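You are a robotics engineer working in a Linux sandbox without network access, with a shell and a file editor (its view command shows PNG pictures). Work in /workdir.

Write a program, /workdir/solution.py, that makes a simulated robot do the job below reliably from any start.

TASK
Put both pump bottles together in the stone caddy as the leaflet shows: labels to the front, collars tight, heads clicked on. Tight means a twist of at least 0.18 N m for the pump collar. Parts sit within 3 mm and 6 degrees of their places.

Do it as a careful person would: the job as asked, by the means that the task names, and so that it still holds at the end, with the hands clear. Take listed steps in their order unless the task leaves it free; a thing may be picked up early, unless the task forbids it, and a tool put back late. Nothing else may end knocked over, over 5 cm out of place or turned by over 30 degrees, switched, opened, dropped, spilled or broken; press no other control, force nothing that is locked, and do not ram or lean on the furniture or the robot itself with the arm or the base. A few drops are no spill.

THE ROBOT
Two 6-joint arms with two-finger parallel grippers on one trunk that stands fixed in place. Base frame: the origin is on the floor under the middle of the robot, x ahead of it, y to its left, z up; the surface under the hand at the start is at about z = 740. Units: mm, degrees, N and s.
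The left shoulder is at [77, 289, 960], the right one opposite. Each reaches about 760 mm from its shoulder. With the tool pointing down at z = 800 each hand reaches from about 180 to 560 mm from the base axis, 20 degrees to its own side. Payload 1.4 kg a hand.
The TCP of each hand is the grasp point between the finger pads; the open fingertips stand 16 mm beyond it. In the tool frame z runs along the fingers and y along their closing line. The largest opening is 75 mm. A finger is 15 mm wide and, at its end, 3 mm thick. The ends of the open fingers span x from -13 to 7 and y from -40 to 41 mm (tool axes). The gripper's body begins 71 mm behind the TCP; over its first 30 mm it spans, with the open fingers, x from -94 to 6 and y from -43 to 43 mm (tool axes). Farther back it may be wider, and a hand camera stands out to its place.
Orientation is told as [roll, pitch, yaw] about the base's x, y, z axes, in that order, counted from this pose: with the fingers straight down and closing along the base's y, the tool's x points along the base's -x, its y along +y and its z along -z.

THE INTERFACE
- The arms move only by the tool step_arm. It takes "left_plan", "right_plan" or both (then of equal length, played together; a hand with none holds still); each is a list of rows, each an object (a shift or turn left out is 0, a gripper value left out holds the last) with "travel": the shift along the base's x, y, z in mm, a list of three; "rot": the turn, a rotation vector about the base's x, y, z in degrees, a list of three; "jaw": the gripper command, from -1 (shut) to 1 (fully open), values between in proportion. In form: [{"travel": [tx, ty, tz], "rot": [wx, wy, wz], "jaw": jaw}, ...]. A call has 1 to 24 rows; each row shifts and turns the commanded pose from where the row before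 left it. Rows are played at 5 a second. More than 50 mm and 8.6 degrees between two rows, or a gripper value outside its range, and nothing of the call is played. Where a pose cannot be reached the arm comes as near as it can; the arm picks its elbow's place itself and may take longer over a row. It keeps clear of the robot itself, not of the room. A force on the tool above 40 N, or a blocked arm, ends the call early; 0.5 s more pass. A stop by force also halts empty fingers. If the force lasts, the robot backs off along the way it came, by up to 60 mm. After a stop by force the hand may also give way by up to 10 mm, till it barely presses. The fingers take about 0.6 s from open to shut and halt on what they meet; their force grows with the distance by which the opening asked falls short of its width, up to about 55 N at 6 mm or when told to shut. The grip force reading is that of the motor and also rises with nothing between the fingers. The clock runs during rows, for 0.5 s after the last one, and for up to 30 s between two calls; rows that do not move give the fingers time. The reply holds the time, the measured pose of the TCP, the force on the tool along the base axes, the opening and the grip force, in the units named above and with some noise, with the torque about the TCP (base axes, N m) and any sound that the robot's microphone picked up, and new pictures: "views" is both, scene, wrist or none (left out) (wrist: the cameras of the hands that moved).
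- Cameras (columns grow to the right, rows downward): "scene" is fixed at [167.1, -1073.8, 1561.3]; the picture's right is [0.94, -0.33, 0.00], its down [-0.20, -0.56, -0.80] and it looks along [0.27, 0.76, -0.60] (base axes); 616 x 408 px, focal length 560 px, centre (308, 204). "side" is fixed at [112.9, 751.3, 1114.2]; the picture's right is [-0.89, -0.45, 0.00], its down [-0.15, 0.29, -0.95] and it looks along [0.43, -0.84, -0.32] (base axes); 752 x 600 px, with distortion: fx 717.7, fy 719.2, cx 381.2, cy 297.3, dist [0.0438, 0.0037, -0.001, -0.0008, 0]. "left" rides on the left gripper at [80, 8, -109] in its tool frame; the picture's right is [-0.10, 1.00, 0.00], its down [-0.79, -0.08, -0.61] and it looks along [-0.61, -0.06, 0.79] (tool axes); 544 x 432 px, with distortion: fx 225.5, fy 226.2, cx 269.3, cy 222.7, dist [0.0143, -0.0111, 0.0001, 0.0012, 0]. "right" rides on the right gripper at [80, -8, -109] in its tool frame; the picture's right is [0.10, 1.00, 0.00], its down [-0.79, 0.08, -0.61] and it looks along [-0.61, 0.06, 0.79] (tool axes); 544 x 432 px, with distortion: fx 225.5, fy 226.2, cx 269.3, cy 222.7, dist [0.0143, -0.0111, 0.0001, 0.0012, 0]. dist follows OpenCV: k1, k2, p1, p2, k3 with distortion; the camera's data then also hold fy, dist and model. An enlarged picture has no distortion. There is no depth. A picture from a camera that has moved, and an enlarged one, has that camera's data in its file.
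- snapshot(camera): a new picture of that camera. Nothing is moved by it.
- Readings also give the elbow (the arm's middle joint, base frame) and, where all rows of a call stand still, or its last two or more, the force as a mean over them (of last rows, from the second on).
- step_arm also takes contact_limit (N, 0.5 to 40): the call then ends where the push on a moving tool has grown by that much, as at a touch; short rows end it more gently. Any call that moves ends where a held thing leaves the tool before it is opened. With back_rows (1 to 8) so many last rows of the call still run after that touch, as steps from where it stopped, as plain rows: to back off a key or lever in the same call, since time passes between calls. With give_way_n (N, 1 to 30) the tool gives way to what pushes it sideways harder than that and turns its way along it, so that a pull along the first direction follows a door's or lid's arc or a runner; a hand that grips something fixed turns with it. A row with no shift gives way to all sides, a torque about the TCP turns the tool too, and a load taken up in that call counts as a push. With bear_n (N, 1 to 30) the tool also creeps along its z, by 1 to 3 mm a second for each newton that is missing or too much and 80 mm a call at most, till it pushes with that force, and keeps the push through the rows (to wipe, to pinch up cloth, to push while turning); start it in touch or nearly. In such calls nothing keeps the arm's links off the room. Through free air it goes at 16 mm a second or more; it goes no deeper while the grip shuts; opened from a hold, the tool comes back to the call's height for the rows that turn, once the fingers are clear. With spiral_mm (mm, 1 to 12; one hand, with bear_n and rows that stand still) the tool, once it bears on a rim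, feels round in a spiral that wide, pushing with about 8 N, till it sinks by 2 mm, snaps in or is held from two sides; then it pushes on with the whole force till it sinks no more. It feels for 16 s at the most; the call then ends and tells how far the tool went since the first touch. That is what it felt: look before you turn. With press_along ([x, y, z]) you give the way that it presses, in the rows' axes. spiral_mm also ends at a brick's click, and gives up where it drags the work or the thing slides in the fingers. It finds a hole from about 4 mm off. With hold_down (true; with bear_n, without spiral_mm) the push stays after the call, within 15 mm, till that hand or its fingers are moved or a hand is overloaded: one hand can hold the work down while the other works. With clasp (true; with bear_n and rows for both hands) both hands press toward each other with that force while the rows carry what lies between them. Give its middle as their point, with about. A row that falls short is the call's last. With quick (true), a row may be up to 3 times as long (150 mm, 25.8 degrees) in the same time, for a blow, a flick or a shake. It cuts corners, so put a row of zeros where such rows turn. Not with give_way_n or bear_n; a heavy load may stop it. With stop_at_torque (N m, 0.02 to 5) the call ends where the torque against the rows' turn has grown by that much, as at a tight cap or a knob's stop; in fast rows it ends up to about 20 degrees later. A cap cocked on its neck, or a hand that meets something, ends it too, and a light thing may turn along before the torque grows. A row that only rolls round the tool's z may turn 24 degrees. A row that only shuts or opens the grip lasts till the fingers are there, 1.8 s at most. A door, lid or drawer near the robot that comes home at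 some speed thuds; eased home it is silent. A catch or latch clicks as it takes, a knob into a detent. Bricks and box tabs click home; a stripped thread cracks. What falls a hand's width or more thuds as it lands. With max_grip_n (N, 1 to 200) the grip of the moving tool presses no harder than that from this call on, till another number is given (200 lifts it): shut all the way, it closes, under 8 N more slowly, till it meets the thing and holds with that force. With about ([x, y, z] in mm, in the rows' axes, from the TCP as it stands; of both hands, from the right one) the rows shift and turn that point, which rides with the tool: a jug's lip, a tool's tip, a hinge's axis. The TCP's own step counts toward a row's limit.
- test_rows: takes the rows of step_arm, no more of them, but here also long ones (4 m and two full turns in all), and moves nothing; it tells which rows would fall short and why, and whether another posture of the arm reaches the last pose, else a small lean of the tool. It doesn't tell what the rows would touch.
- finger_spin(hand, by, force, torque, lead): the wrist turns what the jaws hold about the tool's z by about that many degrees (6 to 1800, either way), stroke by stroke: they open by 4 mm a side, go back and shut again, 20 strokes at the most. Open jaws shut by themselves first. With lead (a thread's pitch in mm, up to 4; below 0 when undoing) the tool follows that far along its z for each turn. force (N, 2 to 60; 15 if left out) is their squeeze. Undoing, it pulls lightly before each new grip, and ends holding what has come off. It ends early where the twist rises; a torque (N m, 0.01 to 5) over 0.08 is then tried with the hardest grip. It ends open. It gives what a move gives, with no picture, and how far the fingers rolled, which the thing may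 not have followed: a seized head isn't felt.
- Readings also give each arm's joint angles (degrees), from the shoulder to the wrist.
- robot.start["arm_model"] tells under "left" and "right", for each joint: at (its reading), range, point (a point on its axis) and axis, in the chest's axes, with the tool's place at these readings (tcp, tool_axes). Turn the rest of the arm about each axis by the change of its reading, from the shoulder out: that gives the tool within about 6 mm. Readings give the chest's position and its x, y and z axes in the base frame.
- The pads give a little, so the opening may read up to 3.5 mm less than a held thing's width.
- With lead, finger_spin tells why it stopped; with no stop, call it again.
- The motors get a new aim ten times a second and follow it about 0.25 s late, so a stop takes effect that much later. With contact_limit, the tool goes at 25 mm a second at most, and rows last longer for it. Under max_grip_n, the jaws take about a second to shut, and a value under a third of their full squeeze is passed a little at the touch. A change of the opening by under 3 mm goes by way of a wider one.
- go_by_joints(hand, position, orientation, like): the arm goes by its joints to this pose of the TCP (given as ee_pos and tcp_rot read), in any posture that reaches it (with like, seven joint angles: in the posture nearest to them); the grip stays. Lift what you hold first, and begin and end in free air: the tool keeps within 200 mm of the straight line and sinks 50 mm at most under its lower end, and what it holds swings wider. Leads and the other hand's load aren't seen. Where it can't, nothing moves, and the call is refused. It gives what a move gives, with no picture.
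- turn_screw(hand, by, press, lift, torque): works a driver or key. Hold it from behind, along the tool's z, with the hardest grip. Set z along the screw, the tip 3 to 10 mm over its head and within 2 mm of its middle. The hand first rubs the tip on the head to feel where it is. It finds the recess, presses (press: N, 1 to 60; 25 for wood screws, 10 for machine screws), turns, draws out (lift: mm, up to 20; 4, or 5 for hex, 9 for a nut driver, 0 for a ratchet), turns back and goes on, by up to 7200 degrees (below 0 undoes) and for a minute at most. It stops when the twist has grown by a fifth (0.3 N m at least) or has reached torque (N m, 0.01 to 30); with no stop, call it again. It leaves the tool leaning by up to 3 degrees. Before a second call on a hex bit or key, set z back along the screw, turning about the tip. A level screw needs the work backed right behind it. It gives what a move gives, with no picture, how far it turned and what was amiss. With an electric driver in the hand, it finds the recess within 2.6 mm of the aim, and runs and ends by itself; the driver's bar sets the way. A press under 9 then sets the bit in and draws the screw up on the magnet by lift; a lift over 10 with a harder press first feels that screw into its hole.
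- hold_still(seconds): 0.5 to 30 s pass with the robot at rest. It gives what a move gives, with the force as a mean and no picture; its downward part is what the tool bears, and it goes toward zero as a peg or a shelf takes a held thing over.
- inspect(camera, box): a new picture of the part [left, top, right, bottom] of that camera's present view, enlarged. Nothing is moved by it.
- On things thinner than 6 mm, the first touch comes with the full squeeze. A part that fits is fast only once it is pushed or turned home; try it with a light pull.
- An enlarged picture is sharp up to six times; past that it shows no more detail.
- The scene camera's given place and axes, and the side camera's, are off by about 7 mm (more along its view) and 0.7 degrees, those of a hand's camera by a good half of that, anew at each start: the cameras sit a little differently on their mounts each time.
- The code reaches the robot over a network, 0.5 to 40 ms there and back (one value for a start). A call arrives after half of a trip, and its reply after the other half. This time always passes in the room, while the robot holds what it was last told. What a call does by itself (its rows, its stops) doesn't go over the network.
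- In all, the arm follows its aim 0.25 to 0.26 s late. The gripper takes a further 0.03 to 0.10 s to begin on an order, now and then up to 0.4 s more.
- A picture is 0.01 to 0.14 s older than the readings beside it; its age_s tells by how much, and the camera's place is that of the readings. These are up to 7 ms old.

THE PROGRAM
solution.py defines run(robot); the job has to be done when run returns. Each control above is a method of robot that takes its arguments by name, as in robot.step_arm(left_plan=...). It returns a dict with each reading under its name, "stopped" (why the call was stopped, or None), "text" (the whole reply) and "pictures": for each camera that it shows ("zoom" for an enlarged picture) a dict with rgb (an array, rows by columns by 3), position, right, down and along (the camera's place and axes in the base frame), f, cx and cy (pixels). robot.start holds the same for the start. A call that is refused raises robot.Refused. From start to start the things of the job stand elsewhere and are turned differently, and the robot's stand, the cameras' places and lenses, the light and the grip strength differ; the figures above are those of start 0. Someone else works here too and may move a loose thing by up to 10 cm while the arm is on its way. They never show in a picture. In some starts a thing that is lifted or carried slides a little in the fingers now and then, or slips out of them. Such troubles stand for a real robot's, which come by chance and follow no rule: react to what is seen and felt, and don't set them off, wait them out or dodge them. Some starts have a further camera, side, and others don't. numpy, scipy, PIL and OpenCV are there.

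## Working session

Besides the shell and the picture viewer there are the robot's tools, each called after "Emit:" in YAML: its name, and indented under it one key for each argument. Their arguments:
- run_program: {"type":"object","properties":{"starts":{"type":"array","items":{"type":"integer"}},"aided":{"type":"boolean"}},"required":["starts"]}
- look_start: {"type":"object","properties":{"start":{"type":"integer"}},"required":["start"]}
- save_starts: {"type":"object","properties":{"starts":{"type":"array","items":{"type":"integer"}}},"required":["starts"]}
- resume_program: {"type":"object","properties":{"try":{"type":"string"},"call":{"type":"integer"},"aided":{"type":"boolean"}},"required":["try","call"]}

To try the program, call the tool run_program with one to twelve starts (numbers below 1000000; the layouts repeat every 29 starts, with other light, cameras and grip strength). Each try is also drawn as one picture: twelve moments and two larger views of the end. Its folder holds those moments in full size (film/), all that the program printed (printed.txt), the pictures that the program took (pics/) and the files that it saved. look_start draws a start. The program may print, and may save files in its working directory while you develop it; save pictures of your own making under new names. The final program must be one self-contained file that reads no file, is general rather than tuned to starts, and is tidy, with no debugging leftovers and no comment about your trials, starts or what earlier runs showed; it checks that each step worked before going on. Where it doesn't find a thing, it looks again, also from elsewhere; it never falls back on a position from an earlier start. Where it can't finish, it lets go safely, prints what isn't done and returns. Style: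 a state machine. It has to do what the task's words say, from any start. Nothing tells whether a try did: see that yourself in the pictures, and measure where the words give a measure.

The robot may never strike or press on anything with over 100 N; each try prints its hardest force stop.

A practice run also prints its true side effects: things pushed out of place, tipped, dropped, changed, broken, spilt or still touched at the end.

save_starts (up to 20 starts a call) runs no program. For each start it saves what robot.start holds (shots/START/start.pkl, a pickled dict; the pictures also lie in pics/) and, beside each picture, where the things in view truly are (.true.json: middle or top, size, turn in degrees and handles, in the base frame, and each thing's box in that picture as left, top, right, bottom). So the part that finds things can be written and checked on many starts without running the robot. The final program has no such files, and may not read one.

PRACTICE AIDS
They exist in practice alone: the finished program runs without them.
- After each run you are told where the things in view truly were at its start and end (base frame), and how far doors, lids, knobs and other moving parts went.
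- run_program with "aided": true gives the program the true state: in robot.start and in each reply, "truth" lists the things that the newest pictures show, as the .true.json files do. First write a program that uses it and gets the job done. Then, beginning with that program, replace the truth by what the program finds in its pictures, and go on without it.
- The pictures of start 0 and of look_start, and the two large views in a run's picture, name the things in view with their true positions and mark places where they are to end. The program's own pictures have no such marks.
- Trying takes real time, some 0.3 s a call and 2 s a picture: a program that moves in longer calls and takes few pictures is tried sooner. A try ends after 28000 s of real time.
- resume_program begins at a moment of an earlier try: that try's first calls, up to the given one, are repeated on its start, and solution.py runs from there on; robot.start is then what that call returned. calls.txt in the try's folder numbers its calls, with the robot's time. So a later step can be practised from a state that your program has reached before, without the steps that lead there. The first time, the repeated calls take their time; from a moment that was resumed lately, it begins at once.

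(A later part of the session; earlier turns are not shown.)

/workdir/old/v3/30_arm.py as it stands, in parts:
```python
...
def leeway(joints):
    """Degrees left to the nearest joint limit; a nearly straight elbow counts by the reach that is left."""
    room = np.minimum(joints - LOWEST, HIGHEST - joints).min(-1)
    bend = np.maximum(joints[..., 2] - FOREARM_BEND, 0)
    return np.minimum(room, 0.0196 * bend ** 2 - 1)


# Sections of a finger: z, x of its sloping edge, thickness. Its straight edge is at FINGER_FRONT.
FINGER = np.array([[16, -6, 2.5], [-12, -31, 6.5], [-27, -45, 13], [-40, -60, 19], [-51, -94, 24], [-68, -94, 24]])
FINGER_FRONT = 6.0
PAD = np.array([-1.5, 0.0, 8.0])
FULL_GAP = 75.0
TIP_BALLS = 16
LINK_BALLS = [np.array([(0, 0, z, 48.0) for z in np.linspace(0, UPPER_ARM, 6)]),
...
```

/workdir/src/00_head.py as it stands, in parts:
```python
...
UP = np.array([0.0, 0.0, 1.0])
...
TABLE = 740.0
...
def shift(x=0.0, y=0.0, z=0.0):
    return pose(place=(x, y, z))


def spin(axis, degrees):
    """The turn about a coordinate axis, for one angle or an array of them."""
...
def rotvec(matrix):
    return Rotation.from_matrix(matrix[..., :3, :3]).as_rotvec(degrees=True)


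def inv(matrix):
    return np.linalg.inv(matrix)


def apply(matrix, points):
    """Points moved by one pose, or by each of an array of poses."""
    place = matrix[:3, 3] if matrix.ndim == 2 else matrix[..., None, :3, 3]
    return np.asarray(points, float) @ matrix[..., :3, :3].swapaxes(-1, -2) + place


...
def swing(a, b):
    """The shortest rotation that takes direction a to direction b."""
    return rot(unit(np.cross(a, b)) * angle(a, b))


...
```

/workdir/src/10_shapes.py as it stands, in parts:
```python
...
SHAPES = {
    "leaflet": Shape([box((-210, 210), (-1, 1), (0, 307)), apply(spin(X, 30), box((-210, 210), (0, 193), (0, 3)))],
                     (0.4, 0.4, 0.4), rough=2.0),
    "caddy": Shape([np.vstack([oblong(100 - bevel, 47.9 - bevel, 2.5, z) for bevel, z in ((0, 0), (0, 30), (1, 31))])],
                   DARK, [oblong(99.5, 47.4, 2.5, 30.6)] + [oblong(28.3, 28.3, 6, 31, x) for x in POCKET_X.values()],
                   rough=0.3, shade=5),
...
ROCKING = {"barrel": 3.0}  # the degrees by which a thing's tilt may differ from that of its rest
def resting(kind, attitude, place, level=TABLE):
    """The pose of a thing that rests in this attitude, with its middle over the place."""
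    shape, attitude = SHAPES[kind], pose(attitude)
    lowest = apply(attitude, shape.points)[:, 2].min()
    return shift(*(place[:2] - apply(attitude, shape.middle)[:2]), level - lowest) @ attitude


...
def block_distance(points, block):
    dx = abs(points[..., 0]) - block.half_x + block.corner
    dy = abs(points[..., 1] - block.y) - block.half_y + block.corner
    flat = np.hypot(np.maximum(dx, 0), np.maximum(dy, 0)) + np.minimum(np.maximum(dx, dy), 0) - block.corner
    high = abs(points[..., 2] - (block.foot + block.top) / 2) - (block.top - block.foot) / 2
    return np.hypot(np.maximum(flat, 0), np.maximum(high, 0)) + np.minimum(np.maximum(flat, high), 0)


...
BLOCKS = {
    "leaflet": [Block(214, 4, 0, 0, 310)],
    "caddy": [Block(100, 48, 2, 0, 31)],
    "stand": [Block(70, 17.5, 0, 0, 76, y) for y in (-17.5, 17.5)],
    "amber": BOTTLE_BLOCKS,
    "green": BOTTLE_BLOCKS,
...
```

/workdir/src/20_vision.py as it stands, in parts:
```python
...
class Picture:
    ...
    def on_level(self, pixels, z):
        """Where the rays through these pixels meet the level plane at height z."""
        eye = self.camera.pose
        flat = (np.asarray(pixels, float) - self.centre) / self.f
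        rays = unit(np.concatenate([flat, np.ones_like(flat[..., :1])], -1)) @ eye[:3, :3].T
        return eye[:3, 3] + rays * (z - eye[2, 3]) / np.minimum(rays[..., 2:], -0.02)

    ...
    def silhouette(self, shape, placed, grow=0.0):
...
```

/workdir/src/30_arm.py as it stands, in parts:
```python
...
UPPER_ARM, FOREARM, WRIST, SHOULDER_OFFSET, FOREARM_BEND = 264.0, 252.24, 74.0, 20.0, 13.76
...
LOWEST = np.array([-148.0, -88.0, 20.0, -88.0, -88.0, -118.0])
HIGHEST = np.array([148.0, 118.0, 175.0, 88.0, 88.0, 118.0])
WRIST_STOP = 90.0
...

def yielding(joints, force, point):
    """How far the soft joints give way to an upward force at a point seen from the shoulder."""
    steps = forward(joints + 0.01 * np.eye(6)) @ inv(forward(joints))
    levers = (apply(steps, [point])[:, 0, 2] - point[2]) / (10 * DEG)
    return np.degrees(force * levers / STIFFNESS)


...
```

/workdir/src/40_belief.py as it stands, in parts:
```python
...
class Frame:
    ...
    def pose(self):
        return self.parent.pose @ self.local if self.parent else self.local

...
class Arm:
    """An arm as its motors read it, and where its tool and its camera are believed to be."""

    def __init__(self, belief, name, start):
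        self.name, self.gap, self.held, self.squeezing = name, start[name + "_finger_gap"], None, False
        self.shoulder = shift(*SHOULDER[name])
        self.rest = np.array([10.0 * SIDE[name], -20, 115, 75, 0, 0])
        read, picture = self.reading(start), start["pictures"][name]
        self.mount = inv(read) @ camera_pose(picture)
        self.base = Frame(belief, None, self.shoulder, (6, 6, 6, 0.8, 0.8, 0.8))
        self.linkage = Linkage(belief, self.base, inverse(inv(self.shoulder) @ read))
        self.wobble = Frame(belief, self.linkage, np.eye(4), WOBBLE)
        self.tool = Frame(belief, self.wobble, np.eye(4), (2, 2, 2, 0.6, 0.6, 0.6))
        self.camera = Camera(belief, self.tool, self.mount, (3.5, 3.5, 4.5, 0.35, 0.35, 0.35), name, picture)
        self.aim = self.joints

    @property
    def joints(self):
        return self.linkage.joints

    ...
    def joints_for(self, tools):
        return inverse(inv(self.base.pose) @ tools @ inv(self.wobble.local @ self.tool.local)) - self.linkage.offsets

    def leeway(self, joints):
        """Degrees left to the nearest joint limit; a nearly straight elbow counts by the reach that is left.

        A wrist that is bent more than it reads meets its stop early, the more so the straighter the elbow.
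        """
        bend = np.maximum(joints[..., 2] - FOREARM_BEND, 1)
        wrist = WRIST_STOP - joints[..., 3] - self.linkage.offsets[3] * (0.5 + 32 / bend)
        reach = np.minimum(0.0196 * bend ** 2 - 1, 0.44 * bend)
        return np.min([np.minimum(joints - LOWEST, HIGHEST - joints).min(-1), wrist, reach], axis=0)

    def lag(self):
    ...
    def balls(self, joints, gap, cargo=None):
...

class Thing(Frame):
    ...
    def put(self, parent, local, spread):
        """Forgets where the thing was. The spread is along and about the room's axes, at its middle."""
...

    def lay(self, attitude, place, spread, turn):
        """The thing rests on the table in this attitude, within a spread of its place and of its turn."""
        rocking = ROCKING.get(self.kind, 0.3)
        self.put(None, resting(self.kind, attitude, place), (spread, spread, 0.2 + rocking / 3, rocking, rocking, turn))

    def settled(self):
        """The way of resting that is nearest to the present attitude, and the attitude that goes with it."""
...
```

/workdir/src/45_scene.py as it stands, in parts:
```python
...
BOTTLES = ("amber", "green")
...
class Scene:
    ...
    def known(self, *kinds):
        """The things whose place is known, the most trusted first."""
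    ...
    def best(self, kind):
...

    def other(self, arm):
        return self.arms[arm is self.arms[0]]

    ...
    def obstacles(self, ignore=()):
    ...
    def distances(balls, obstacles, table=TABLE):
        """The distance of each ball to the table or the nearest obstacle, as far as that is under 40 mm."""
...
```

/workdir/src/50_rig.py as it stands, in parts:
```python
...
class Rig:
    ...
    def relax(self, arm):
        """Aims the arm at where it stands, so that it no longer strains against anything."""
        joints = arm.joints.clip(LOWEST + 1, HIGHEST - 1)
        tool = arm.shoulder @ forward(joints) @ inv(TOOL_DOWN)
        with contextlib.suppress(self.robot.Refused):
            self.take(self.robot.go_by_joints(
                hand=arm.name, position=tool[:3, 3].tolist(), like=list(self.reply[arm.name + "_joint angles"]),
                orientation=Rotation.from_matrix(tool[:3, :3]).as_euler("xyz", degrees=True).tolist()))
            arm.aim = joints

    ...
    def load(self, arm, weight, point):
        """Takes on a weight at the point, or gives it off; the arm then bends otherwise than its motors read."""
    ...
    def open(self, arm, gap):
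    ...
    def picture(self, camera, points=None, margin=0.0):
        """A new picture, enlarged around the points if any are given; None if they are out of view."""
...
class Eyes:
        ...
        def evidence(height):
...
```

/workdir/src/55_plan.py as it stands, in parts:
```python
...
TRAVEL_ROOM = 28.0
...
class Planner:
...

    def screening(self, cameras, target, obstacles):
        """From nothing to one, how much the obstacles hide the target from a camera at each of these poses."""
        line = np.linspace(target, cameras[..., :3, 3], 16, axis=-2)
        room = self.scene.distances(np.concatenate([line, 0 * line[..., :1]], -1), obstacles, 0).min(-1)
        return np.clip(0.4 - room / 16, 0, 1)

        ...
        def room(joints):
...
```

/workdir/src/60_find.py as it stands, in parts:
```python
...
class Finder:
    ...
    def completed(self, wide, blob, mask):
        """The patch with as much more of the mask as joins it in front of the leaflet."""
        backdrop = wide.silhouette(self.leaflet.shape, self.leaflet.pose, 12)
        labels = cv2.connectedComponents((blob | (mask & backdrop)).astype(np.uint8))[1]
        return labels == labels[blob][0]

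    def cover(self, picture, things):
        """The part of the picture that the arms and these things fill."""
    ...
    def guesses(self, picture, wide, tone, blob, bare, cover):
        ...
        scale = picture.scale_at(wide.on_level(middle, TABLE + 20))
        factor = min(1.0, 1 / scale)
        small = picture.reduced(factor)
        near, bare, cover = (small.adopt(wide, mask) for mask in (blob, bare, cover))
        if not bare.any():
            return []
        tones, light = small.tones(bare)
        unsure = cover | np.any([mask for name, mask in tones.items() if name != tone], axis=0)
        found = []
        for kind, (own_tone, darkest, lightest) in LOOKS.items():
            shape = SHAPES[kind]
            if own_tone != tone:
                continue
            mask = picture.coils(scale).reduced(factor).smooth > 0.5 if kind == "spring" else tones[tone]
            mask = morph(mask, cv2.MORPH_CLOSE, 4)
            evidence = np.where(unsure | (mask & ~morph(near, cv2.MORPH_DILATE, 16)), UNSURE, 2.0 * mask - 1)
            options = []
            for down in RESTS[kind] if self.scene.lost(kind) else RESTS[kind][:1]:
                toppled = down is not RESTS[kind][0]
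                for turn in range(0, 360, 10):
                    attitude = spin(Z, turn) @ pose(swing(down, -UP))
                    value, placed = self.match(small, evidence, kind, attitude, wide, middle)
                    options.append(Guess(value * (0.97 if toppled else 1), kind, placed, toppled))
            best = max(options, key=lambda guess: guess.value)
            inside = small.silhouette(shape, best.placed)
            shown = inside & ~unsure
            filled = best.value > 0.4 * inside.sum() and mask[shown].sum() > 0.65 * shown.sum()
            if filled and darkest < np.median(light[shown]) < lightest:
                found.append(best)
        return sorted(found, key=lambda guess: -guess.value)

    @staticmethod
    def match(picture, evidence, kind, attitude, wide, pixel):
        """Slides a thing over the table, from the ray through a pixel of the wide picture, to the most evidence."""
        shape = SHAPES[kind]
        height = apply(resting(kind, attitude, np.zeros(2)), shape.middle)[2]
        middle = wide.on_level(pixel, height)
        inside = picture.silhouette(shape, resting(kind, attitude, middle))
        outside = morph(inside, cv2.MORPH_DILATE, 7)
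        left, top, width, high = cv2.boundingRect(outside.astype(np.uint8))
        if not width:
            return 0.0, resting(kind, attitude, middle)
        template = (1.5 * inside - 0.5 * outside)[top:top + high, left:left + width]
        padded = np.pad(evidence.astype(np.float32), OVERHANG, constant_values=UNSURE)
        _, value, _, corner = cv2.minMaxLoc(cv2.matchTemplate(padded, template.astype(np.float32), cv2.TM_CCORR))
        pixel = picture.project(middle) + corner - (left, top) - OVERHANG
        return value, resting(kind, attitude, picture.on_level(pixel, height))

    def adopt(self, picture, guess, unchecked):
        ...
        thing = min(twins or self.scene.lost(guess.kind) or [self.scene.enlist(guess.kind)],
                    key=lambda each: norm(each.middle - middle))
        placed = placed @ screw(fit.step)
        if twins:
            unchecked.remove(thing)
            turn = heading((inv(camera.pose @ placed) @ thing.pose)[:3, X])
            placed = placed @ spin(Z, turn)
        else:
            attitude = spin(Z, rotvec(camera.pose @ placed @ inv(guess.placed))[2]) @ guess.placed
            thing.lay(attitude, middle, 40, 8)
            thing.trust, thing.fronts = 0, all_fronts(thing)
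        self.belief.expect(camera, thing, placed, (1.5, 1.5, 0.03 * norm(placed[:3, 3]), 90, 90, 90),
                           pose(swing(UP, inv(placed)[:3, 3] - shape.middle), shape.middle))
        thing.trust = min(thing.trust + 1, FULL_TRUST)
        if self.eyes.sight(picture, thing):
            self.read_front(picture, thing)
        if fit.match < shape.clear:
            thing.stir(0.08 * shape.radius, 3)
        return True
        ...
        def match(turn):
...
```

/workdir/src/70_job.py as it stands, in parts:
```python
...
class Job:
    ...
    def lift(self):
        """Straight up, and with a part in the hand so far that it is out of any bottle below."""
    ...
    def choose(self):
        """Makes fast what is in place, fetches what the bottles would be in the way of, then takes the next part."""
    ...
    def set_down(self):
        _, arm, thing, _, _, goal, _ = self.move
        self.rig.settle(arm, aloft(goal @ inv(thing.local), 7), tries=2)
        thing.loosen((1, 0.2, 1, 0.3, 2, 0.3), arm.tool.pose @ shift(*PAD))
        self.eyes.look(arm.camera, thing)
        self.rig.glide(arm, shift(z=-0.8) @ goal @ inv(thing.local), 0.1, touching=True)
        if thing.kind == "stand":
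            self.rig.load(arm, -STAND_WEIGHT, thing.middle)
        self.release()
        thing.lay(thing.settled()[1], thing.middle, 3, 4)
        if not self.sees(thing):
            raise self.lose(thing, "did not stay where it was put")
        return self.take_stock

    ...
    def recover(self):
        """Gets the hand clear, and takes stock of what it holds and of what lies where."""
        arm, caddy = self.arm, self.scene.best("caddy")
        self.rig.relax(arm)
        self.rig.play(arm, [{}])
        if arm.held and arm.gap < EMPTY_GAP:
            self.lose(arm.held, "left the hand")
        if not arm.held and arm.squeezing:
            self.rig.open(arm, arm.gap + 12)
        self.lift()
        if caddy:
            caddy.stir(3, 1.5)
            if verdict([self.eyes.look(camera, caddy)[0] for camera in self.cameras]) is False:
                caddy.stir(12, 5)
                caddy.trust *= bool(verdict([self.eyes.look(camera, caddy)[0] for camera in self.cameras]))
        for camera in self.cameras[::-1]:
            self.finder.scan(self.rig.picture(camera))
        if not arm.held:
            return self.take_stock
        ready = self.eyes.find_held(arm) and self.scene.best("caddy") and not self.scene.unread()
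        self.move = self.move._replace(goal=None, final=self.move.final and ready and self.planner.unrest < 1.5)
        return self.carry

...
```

```bash
cd /workdir && cat > tmp/e.py <<'E'
from dev.sub import *
sub('src/40_belief.py','''    """An arm as its motors read it, and where its tool and its camera are believed to be."""
''','''    """An arm as its motors read it, and where its tool and its camera are believed to be.

    Overbend is how much more its wrist has been felt to be bent than it reads.
    """
''','''        self.aim = self.joints

''','''        self.aim, self.overbend = self.joints, 0.0

''','''        """Degrees left to the nearest joint limit; a nearly straight elbow counts by the reach that is left.

        A wrist that is bent more than it reads meets its stop early, the more so the straighter the elbow.
        """
        bend = np.maximum(joints[..., 2] - FOREARM_BEND, 1)
        wrist = WRIST_STOP - joints[..., 3] - self.linkage.offsets[3] * (0.5 + 32 / bend)
        reach = np.minimum(0.0196 * bend ** 2 - 1, 0.44 * bend)
        return np.min([np.minimum(joints - LOWEST, HIGHEST - joints).min(-1), wrist, reach], axis=0)
''','''        """Degrees left to the nearest joint limit; a nearly straight elbow counts by the reach that is left."""
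        bend = elbow_bend(joints)
        wrist = WRIST_STOP - joints[..., 3] - max(self.linkage.offsets[3] + 2.5, self.overbend) * stop_gain(joints)
        reach = np.minimum(0.0196 * bend ** 2 - 1, 0.44 * bend)
        return np.min([np.minimum(joints - LOWEST, HIGHEST - joints).min(-1), wrist, reach], axis=0)

    def feel_stop(self):
        """A wrist that stays well behind its aim, not far from its stop, is taken to have met it."""
        overbend = (WRIST_STOP - self.joints[3]) / stop_gain(self.joints)
        if self.aim[3] - self.joints[3] > 2.5 and overbend < 9:
            self.overbend = max(self.overbend, overbend + 1)
''')
sub('src/30_arm.py','''def yielding(''','''def elbow_bend(joints):
    return np.maximum(joints[..., 2] - FOREARM_BEND, 1)


def stop_gain(joints):
    """How much earlier the wrist meets its stop for each degree that it is bent more than it reads."""
    return 0.5 + 32 / elbow_bend(joints)


def yielding(''')
sub('src/50_rig.py','''        """Aims the arm at where it stands, so that it no longer strains against anything."""
''','''        """Aims the arm at where it stands, so that it no longer strains against anything."""
        arm.feel_stop()
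''')
sub('src/70_job.py','''            self.rig.open(arm, arm.gap + 12)
        self.lift()
''','''            self.rig.open(arm, arm.gap + 12)
        if arm.held or self.planner.room(arm) < TRAVEL_ROOM:
            self.lift()
''')
sub('src/55_plan.py','''    def screening(self''','''    def room(self, arm):
        """How far the empty arm is from the nearest thing."""
        return self.scene.distances(arm.balls(arm.joints, arm.gap), self.scene.obstacles()).min()

    def screening(self''')
E
python -m tmp.e; python dev/lint.py | tail -1; grep -v "blob\|KNOWN" runs/047_start3001/log.txt | grep -B8 -A3 "SETBACK approach the \(barrel\|amber\)" | sed 's/joints allow a turn about the tool.s z of//' | cut -c1-190
```

```text
lines 2736 >120: 0 >130: 0 max 120
[176 t120 c39]   fit 56 side caddy m1.00 s0.94 x0 step [-0.8  0.7  0.6  0.1 -0.   0.1] scale 3.5
[176 t120 c39]        caddy at [ 533.5 -126.   755.7] tilt 0.1 yaw 120.8
[185 t120 c41] == choose
[185 t120 c45] MOVE barrel amber right hold 0 cost 4.51 final False lean 84.0 from [ 472. -343.  751.] to [ 498. -646.] pick [  5.  33. 116.  15.  -4. -97.]
[185 t120 c45] == approach
[186 t130 c45]     right 11 rows [ -33.7 -370.  -153.2]  -> [ 461.1 -301.6  812.9] F [0.1 0.  1.7] T [-0.01, 0.07, 0.0] gap 46.3 0.1  right : [220.0, -20.0] | stops so far: 20, the hardest a
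[187 t130 c45]   fit 57 right barrel m0.20 s1.00 x3 step [ 9.3 -1.4  2.6  0.   0.   0.6] scale 2.6
[188 t130 c45]   fit 58 right barrel m0.27 s1.00 x5 step [20.1 -3.1  2.3 -3.2 -5.5  0.8] scale 2.2
[188 t130 c45] SETBACK approach the barrel is not where it was
[188 t130 c45] == recover
[190 t132 c45]     right 1 rows [0 0 0]  -> [ 462.  -302.5  813.2] F [2.1 0.2 0.1] T [0.0, 0.0, 0.02] gap 46.3 0.1  right : [220.0, -20.0] | stops so far: 20, the hardest at 40 N
[191 t133 c46]     right 4 rows [-8.4 -1.9 39.4]  -> [ 453.2 -303.8  851.4] F [ 0.4 -0.3 -1.7] T [0.03, -0.02, -0.03] gap 46.3 0.1  right : [220.0, -20.0] | stops so far: 20, the hardest at 
--
[336 t298 c80] MOVE amber amber right hold 0 cost 1.61 final True lean 72.0 from [ 371. -477.  794.] to [ 558. -171.] pick [-56.  18. 139.  -9. -70. -62.]
[336 t298 c80] == approach
[337 t304 c80]     right 18 rows [ -10.2 -550.9   90.8]  -> [ 356.4 -487.1  896.6] F [ 0.6 -3.2 -0.4] T [0.0, 0.02, -0.03] gap 48.0 0.1  right : [190.0, -50.0] | stops so far: 20, the hardes
[338 t304 c80]   fit 133 right amber m0.90 s0.56 x5 step [-2.9  3.5  2.3  0.1  0.1 -0.4] scale 4.4
[338 t304 c80]        amber at [ 370.7 -478.6  794.1] tilt 0.0 yaw 120.7
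[339 t305 c80]     right 2 rows [ -0.4  -4.8 -10.2]  -> [ 357.3 -493.4  886.5] F [-0.6  1.5  1.7] T [0.07, 0.06, 0.01] gap 48.0 0.1  right : [190.0, -50.0] | stops so far: 20, the hardest at
[340 t306 c80]     right 3 rows [ -0.3  -0.3 -25. ]  -> [ 357.5 -493.8  861.7] F [-0.1 -2.2 -2.1] T [0.05, -0.03, 0.03] gap 48.0 0.1  right : [190.0, -50.0] | stops so far: 20, the hardest a
[341 t306 c80]   fit 134 right amber m0.13 s0.76 x2 step [-1.1  0.3 -0.   0.   0.   0.2] scale 3.1
[341 t306 c80] SETBACK approach the amber is not between the fingers
[341 t306 c80] == recover
[343 t308 c80]     right 1 rows [0 0 0]  -> [ 357.4 -493.8  861.6] F [-0.6 -0.6 -0.3] T [-0.03, 0.01, 0.04] gap 48.0 0.1  right : [190.0, -50.0] | stops so far: 20, the hardest at 40 N
[344 t309 c80]     right 4 rows [ 0.2  0.7 40.1]  -> [ 358. -492.  901.] F [ 1.2 -0.3 -1.9] T [0.0, -0.03, 0.03] gap 48.0 0.1  right : [190.0, -50.0] | stops so far: 20, the hardest at 40 N
```

```bash
cd /workdir && cat > tmp/e.py <<'E'
from dev.sub import *
sub('src/70_job.py','''        if arm.held or self.planner.room(arm) < TRAVEL_ROOM:
            self.lift()
''','''        if arm.held or not cramped:
            self.lift()
''','''        """Gets the hand clear, and takes stock of what it holds and of what lies where."""
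        arm, caddy = self.arm, self.scene.best("caddy")
        self.rig.relax(arm)
''','''        """Gets the hand clear, and takes stock of what it holds and of what lies where.

        An empty arm that is in free air and near one of its limits is not taken any nearer to it.
        """
        arm, caddy = self.arm, self.scene.best("caddy")
        self.rig.relax(arm)
''','''        if arm.held or not cramped:
''','''        if arm.held or arm.leeway(arm.joints) > 4 or self.planner.room(arm) < 15:
''')
E
python -m tmp.e; python dev/lint.py | tail -1; cat > tmp/s.py <<'E'
from dev.ld import *
import glob
np.set_printoptions(precision=1,suppress=True,linewidth=200)
Arm.overbend=0.0
job=load('047_start3001/st/69_choose.pkl');job.choose();m=job.move
print(m.cost,m.arm.name,m.thing.kind,m.final,m.arm.joints_for(m.thing.pose@m.grip))
job=load('047_start3001/st/70_recover.pkl');a=job.arm;a.feel_stop();print(a.overbend,a.leeway(a.joints),job.planner.room(a))
E
export OMP_NUM_THREADS=1 OPENBLAS_NUM_THREADS=1; python -m tmp.s; grep -v "blob\|KNOWN" runs/047_start3005/log.txt | grep -B28 -A30 "SETBACK" | sed 's/joints allow a turn about the tool.s z of//' | cut -c1-170
```

```text
lines 2739 >120: 0 >130: 0 max 120
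1.549292360949472 left amber False [-22.8  44.8  74.8  57.7  12.9 -97.6]
7.126618108336308 -2.307785281414766 24.272612131724784
[376 t391 c71] == grasp
[377 t393 c71]     left 1 rows [0 0 0] {'max_grip_n': 25} -> [ 409.6 -147.8  789.6] F [-2.9  3.5  0.9] T [0.0, -0.04, 0.04] gap 9.7 22.7  left : [90.0, -150.0]
[378 t394 c71]     left 4 rows [ 0.1  0.1 40.4]  -> [ 408.9 -146.5  827.1] F [-0.2 -0.2 -2. ] T [-0.01, -0.07, 0.03] gap 9.7 22.8  left : [90.0, -150.0]
[379 t394 c71]   fit 296 left piston m0.90 s0.65 x0 step [-0.   0.   0.7  0.6  0.1  0.2] scale 6.1
[379 t394 c71]        piston at [ 410.7 -136.4  802.1] tilt 0.4 yaw 3.1
[379 t394 c71] == carry
[380 t397 c71]     left 13 rows [187.8 181.1 109.3]  -> [594.6  32.8 940.1] F [ 5.6 -2.3  0.7] T [0.02, 0.03, -0.07] gap 9.7 23.1  left : [120.0, -110.0]
[381 t397 c71]   fit 297 left piston m0.95 s0.64 x0 step [ 0.   0.   0.   0.3 -0.1  0.2] scale 6.2
[381 t397 c71]        piston at [596.4  43.3 914. ] tilt 1.7 yaw 66.9
[381 t397 c71] == insert
[382 t398 c71]     left 1 rows [ 1.1 -0.7 -5.2]  -> [596.6  33.7 932.8] F [ 8.5 -5.5  0.1] T [0.06, 0.05, 0.03] gap 9.7 22.8  left : [120.0, -110.0]
[383 t398 c72]   fit 298 left amber m0.70 s0.05 x1 step [-1.5  0.7  0.  -0.  -0.1 -0.2] scale 4.4
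[383 t398 c72]   fit 299 left barrel m0.93 s0.50 x6 step [ 1.3 -2.5  1.6 -0.1  0.3 -0.3] scale 4.4
[383 t398 c72]        barrel at [600.4  44.  815.1] tilt 0.2 yaw 127.3
[383 t398 c72]   fit 300 left piston m0.93 s0.64 x0 step [ 0.  -0.2 -0.   0.1 -0.  -0.1] scale 4.9
[383 t398 c72]        piston at [598.9  43.  905.8] tilt 1.1 yaw 66.7
[384 t399 c72]     left 1 rows [ 1.3  2.1 -2.2]  -> [598.3  35.9 930.8] F [-2.6  1.1 -0.4] T [-0.02, 0.03, 0.04] gap 9.7 22.7  left : [120.0, -110.0]
[385 t400 c72]     left 1 rows [-0.1 -0.3 -6.1]  -> [598.7  35.3 925.2] F [-5.7  2.5  0.2] T [0.0, -0.01, 0.04] gap 9.7 22.9  left : [120.0, -110.0]
[386 t400 c72]   fit 301 left amber m0.17 s0.03 x0 step [ 0. -0.  0.  0.  0.  0.] scale 5.1
[386 t400 c72]   fit 302 left barrel m0.44 s0.25 x1 step [-0.4 -0.2 -0.5 -0.2 -0.   0.1] scale 5.2
[386 t400 c72]   fit 303 left piston m0.90 s0.65 x0 step [ 0.  -0.  -0.   0.  -0.  -0.1] scale 5.7
[386 t400 c72]        piston at [600.7  44.7 898.2] tilt 1.0 yaw 66.6
[387 t400 c72]   fit 304 side amber m0.82 s0.27 x0 step [ 0.2 -0.3  0.1 -0.1  0.   0.2] scale 4.0
[387 t400 c72]        amber at [599.9  44.5 802.1] tilt 0.9 yaw -93.4
[387 t400 c72]   fit 305 side barrel m0.97 s0.20 x0 step [ 0.1 -0.1 -0.1 -0.2 -0.1  0. ] scale 4.1
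[387 t400 c72]        barrel at [600.2  44.  815.1] tilt 0.1 yaw 127.4
[387 t400 c72]   fit 306 side piston m0.86 s0.50 x3 step [ 3.7 -0.1 -0.1 -0.8  0.1  0.7] scale 4.2
[387 t400 c72]        piston at [600.3  45.1 898.9] tilt 0.8 yaw 67.3
[387 t400 c72] SETBACK insert the barrel is not seen where it should be
[387 t400 c72] == recover
[389 t402 c72]     left 1 rows [0 0 0]  -> [597.9  35.  923.3] F [-1.1 -0.1 -1.2] T [-0.02, 0.01, 0.01] gap 9.7 22.9  left : [120.0, -110.0]
[390 t403 c72]     left 3 rows [-0.1  0.  18.8]  -> [597.4  35.6 941.3] F [-0.6  0.1 -2.1] T [-0.02, -0.01, -0.04] gap 9.7 23.4  left : [120.0, -110.0]
[391 t403 c72]   fit 307 left caddy m0.90 s0.38 x1 step [ 0.3 -1.1  0.9 -0.2 -0.2  0.4] scale 2.1
[391 t403 c72]        caddy at [595.   -8.3 755.6] tilt 0.2 yaw -95.3
[392 t403 c72]   fit 308 scene caddy m0.96 s0.41 x10 step [-3.   1.8  5.8 -0.1  0.2 -0.3] scale 2.2
[392 t403 c72]        caddy at [597.3  -9.2 755.6] tilt 0.2 yaw -95.5
[393 t403 c72]   fit 309 side caddy m0.91 s0.42 x3 step [-3.1  0.5 -1.5  0.1  0.2 -0.6] scale 4.2
[393 t403 c72]        caddy at [596.9  -8.8 755.6] tilt 0.2 yaw -95.8
[399 t403 c74]   fit 310 left piston m0.97 s0.64 x0 step [-0.  -0.1 -0.1  0.2  0.   0.3] scale 6.2
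[399 t403 c74]        piston at [599.5  45.2 914.9] tilt 0.6 yaw 67.4
[399 t403 c74] == carry
[399 t403 c74] MOVE piston amber left hold 0 cost 0.21 final True lean 42.9 from [599.  45. 915.] to [601.  43.] pick [-27.  45.  60.  30.  -4.  -6.]
[399 t403 c74] == carry
[400 t405 c74]     left 1 rows [ 1.9  0.1 -5.7]  -> [600.1  34.9 938.6] F [-7.9  4.6 -2.8] T [-0.05, -0.06, 0.01] gap 9.7 23.4  left : [120.0, -110.0]
[401 t405 c74]   fit 311 left piston m0.93 s0.65 x0 step [-0.  -0.1 -0.   0.1  0.   0. ] scale 6.2
[401 t405 c74]        piston at [602.   44.5 912.7] tilt 0.9 yaw 66.9
[401 t405 c74] == insert
[402 t406 c74]     left 1 rows [ 0.1 -1.  -4.2]  -> [599.9  33.9 934.9] F [-3.3  1.4  0.7] T [-0.01, 0.02, 0.01] gap 9.7 23.6  left : [120.0, -110.0]
[403 t406 c74]   fit 312 left amber m1.00 s0.05 x1 step [ 0.8 -0.6  0.1  0.1  0.1  0.2] scale 4.2
[403 t406 c74]   fit 313 left barrel m0.99 s0.50 x2 step [ 1.2  0.9 -0.  -0.2  0.3  0.3] scale 4.2
[403 t406 c74]        barrel at [600.3  43.7 815. ] tilt 0.3 yaw 127.8
[403 t406 c74]   fit 314 left piston m0.96 s0.64 x0 step [ 0.  -0.3 -0.   0.2 -0.1 -0.1] scale 4.7
[403 t406 c74]        piston at [602.5  43.4 908.7] tilt 1.2 yaw 66.8
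[404 t407 c74]     left 1 rows [-2.2  0.8 -4. ]  -> [596.8  35.3 927.1] F [ 5.  -2.9  1.2] T [0.01, 0.02, -0.02] gap 9.7 22.9  left : [120.0, -110.0]
[405 t408 c74]     left 1 rows [ 0.3 -0.2  1. ]  -> [597.4  34.6 931.3] F [-3.3  1.8 -1.1] T [-0.01, -0.02, 0.02] gap 9.7 24.1  left : [120.0, -110.0]
[406 t408 c74]     left 1 rows [ 0.1  0.1 -0.7]  -> [597.3  34.6 931.1] F [1.  0.  1.1] T [0.0, -0.02, -0.02] gap 9.7 22.7  left : [120.0, -110.0]
[407 t409 c74]     left 1 rows [ 0.1  0.1 -0.6]  -> [597.7  35.2 929.6] F [-2.3  1.2 -0.6] T [-0.02, 0.0, 0.03] gap 9.7 22.9  left : [120.0, -110.0]
[408 t410 c74]     left 1 rows [-0.1 -0.3 -6. ]  -> [598.   35.3 923.8] F [-7.8  4.1 -1.3] T [-0.01, -0.03, 0.08] gap 9.7 23.5  left : [120.0, -110.0]
[409 t410 c74]   fit 315 left amber m0.87 s0.02 x0 step [ 0.2 -0.1  0.   0.   0.1  0. ] scale 5.1
```

```bash
cd /workdir && rm -rf old/v11 && cp -r src old/v11 && cat > tmp/e.py <<'E'
from dev.sub import *
sub('src/40_belief.py','''    def lay(self, attitude, place, spread, turn):
        """The thing rests on the table in this attitude, within a spread of its place and of its turn."""
        rocking = ROCKING.get(self.kind, 0.3)
        self.put(None, resting(self.kind, attitude, place), (spread, spread, 0.2 + rocking / 3, rocking, rocking, turn))
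''','''    def lay(self, placed, spread, turn):
        """The thing rests in this pose, within a spread of its place and of its turn."""
        rocking = ROCKING.get(self.kind, 0.3)
        self.put(None, placed, (spread, spread, 0.2 + rocking / 3, rocking, rocking, turn))
''')
sub('src/70_job.py','thing.lay(thing.settled()[1], thing.middle, 3, 4)','thing.lay(resting(thing.kind, thing.settled()[1], thing.middle), 3, 4)')
sub('src/45_scene.py','''    def other(self, arm):''','''    def level_under(self, point):
        """The height of the caddy's top if that is under the point, else of the table."""
        caddy, block = self.best("caddy"), BLOCKS["caddy"][0]
        return TABLE + block.top * bool(caddy and block_distance(apply(inv(caddy.pose), point) * (1, 1, 0), block) <= 0)

    def other(self, arm):''')
sub('src/60_find.py','''        """The patch with as much more of the mask as joins it in front of the leaflet."""
        backdrop = wide.silhouette(self.leaflet.shape, self.leaflet.pose, 12)
''','''        """The patch with as much more of the mask as joins it in front of the leaflet or the caddy."""
        backdrop = wide.silhouette(self.leaflet.shape, self.leaflet.pose, 12)
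        for caddy in self.scene.known("caddy"):
            backdrop |= wide.silhouette(caddy.shape, caddy.pose, 6)
        backdrop &= ~self.cover(wide, self.scene.known("stand", "piston", *BOTTLES))
''','''        found = []
        for kind, (own_tone''','''        found, level = [], self.scene.level_under(wide.on_level(middle, TABLE + 55))
        for kind, (own_tone''','''                    attitude = spin(Z, turn) @ pose(swing(down, -UP))
                    value, placed = self.match(small, evidence, kind, attitude, wide, middle)
''','''                    attitude = spin(Z, turn) @ pose(swing(down, -UP))
                    placed = resting(kind, attitude, np.zeros(2), level if toppled else TABLE)
                    value, placed = self.match(small, evidence, shape, placed, wide, middle)
''','''    def match(picture, evidence, kind, attitude, wide, pixel):
        """Slides a thing over the table, from the ray through a pixel of the wide picture, to the most evidence."""
        shape = SHAPES[kind]
        height = apply(resting(kind, attitude, np.zeros(2)), shape.middle)[2]
        middle = wide.on_level(pixel, height)
        inside = picture.silhouette(shape, resting(kind, attitude, middle))
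''','''    def match(picture, evidence, shape, placed, wide, pixel):
        """Slides a shape at its height, from the ray through a pixel of the wide picture, to the most evidence."""
        height = apply(placed, shape.middle)[2]
        middle = wide.on_level(pixel, height)
        inside = picture.silhouette(shape, shift(*middle[:2]) @ placed)
''','''            return 0.0, resting(kind, attitude, middle)
''','''            return 0.0, shift(*middle[:2]) @ placed
''','''        return value, resting(kind, attitude, picture.on_level(pixel, height))
''','''        return value, shift(*picture.on_level(pixel, height)[:2]) @ placed
''','''            attitude = spin(Z, rotvec(camera.pose @ placed @ inv(guess.placed))[2]) @ guess.placed
            thing.lay(attitude, middle, 40, 8)
''','''            turn = rotvec(camera.pose @ placed @ inv(guess.placed))[2]
            thing.lay(shift(*middle) @ spin(Z, turn) @ shift(*-middle) @ guess.placed, 40, 8)
''')
E
python -m tmp.e; python dev/lint.py | tail -1; cat dev/faults.json | tr -d '\n ' | grep -o '"10[12][0-9]".*' | cut -c1-900
```

```text
lines 2747 >120: 0 >130: 0 max 120
"1013":[["amber",0.85],["green",0.85]],"1014":[["amber",0.95],["green",0.75]],"1015":[["green",0.9],["barrel",0.9]],"1016":[["amber",0.8],["barrel",0.85]],"1017":[["green",0.8],["barrel",0.95]],"1018":[["amber",0.9],["barrel",0.8]],"1019":[["green",0.95],["barrel",0.9],["barrel",0.85]],"1020":[["amber",0.7],["green",0.7]],"1021":[["green",0.88],["amber",0.88]],"1022":[["amber",1.0],["barrel",1.0]]}
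```

```bash
cd /workdir && ls && ls src dev old tmp | head -150 && wc -l src/*.py && cat dev/faults.json && cat tmp/x_fault.py && cat dev/fault.py
```

```text
dev
exp
old
pics
runs
shots
solution.py
src
start0
tmp
dev:
B
L
R
aid.py
build.py
errs.py
fake.py
fault.py
faults.json
layouts.py
ld.py
lg.py
lib.py
lint.py
mon.sh
mont.py
ov.sh
ovs.py
params.json
params.py
shapefit.py
springs.py
state.py
sub.py
t.py
t1.py
top.py
trace.py
truecam.py
truecam2.py
wrap.py
yaw.py

old:
lib.py
solution_v9.py
src_v0
v1
v10
v10b
v11
v2
v3
v4
v5
v6
v7
v8
v9

src:
00_head.py
10_shapes.py
20_vision.py
30_arm.py
40_belief.py
45_scene.py
50_rig.py
55_plan.py
60_find.py
70_job.py

tmp:
004_start0.png
004_start10.png
004_start5.png
004_start9.png
005_start0.png
a.png
b.png
c.png
e.py
faces.pkl
fit_barrel.png
fit_bottle.png
fit_caddy.png
fit_collar.png
fit_head.png
fit_piston.png
fit_spring.png
fit_stand.png
hd.py
let1.pkl
let2.pkl
mem.txt
ms.py
n.txt
o
o1
o1.txt
o2
press.py
r1.py
reach.py
s.py
seat.py
slide.py
snaps.py
sp.pkl
sv.py
t.py
t1
t10.py
t11.py
t12.py
t13.py
t14.py
t15.py
t16.py
t17.py
t2.py
t3.py
t4.py
t5.py
t6.py
t7.py
t8.py
t9.py
tight.py
x_fault.py
x_res.py
x_stand.py
x_survey.py
   112 src/00_head.py
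   243 src/10_shapes.py
   269 src/20_vision.py
   107 src/30_arm.py
   267 src/40_belief.py
   142 src/45_scene.py
   330 src/50_rig.py
   397 src/55_plan.py
   315 src/60_find.py
   565 src/70_job.py
  2747 total
{"1013":[["amber",0.85],["green",0.85]],
"1014":[["amber",0.95],["green",0.75]],
"1015":[["green",0.9],["barrel",0.9]],
"1016":[["amber",0.8],["barrel",0.85]],
"1017":[["green",0.8],["barrel",0.95]],
"1018":[["amber",0.9],["barrel",0.8]],
"1019":[["green",0.95],["barrel",0.9],["barrel",0.85]],
"1020":[["amber",0.7],["green",0.7]],
"1021":[["green",0.88],["amber",0.88]],
"1022":[["amber",1.0],["barrel",1.0]]}
_conf=Job.confirm
_KINDS=[f[0] for f in _FAULTS]
def _c2(self):
    r=_conf(self)
    n=sum(p.kind in _KINDS for s in self.stacks.values() for p in s)
    return None if not _FAULTS and n>=sum(KIT[k] for k in set(_KINDS)) else r
_c2.__name__='confirm';Job.confirm=_c2
import json as _json
_START=_os.getcwd().split('start')[-1]
_FAULTS=_json.load(open('/workdir/dev/faults.json')).get(_START,[])
_carry=Job.carry;_play=Rig.play
class _F: armed=None
def _fcarry(self):
    _F.armed=next((f for f in _FAULTS if f[0]==self.move.thing.kind),None) if self.move.goal is not None else None
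    try: return _carry(self)
    finally: _F.armed=None
_fcarry.__name__='carry';Job.carry=_fcarry
def _fplay(self,arm,rows,**o):
    f=_F.armed
    if not (f and arm.held): return _play(self,arm,rows,**o)
    _FAULTS.remove(f);_F.armed=None
    n=max(1,int(len(rows)*f[1]));rows=[dict(r) for r in rows[:n]]
    if len(rows)>1: _play(self,arm,rows[:-1])
    rows[-1]['jaw']=self.jaw(arm.gap+12)
    _play(self,arm,rows[-1:]+[{},{},{}]);_play(self,arm,[{'jaw':-1.0}]);arm.aim=arm.joints
    log('FAULT',f,'at',arm.held.middle)
    return 'the held thing left the tool (injected)'
Rig.play=_fplay
_choose=Job.choose
def _fchoose(self):
    for f in list(_FAULTS):
        if f[0].startswith('turn'):
            self.scene.best(f[0][4:]).turn_frame(f[1]);_FAULTS.remove(f);log('FAULT',f)
    return _choose(self)
_fchoose.__name__='choose';Job.choose=_fchoose
```

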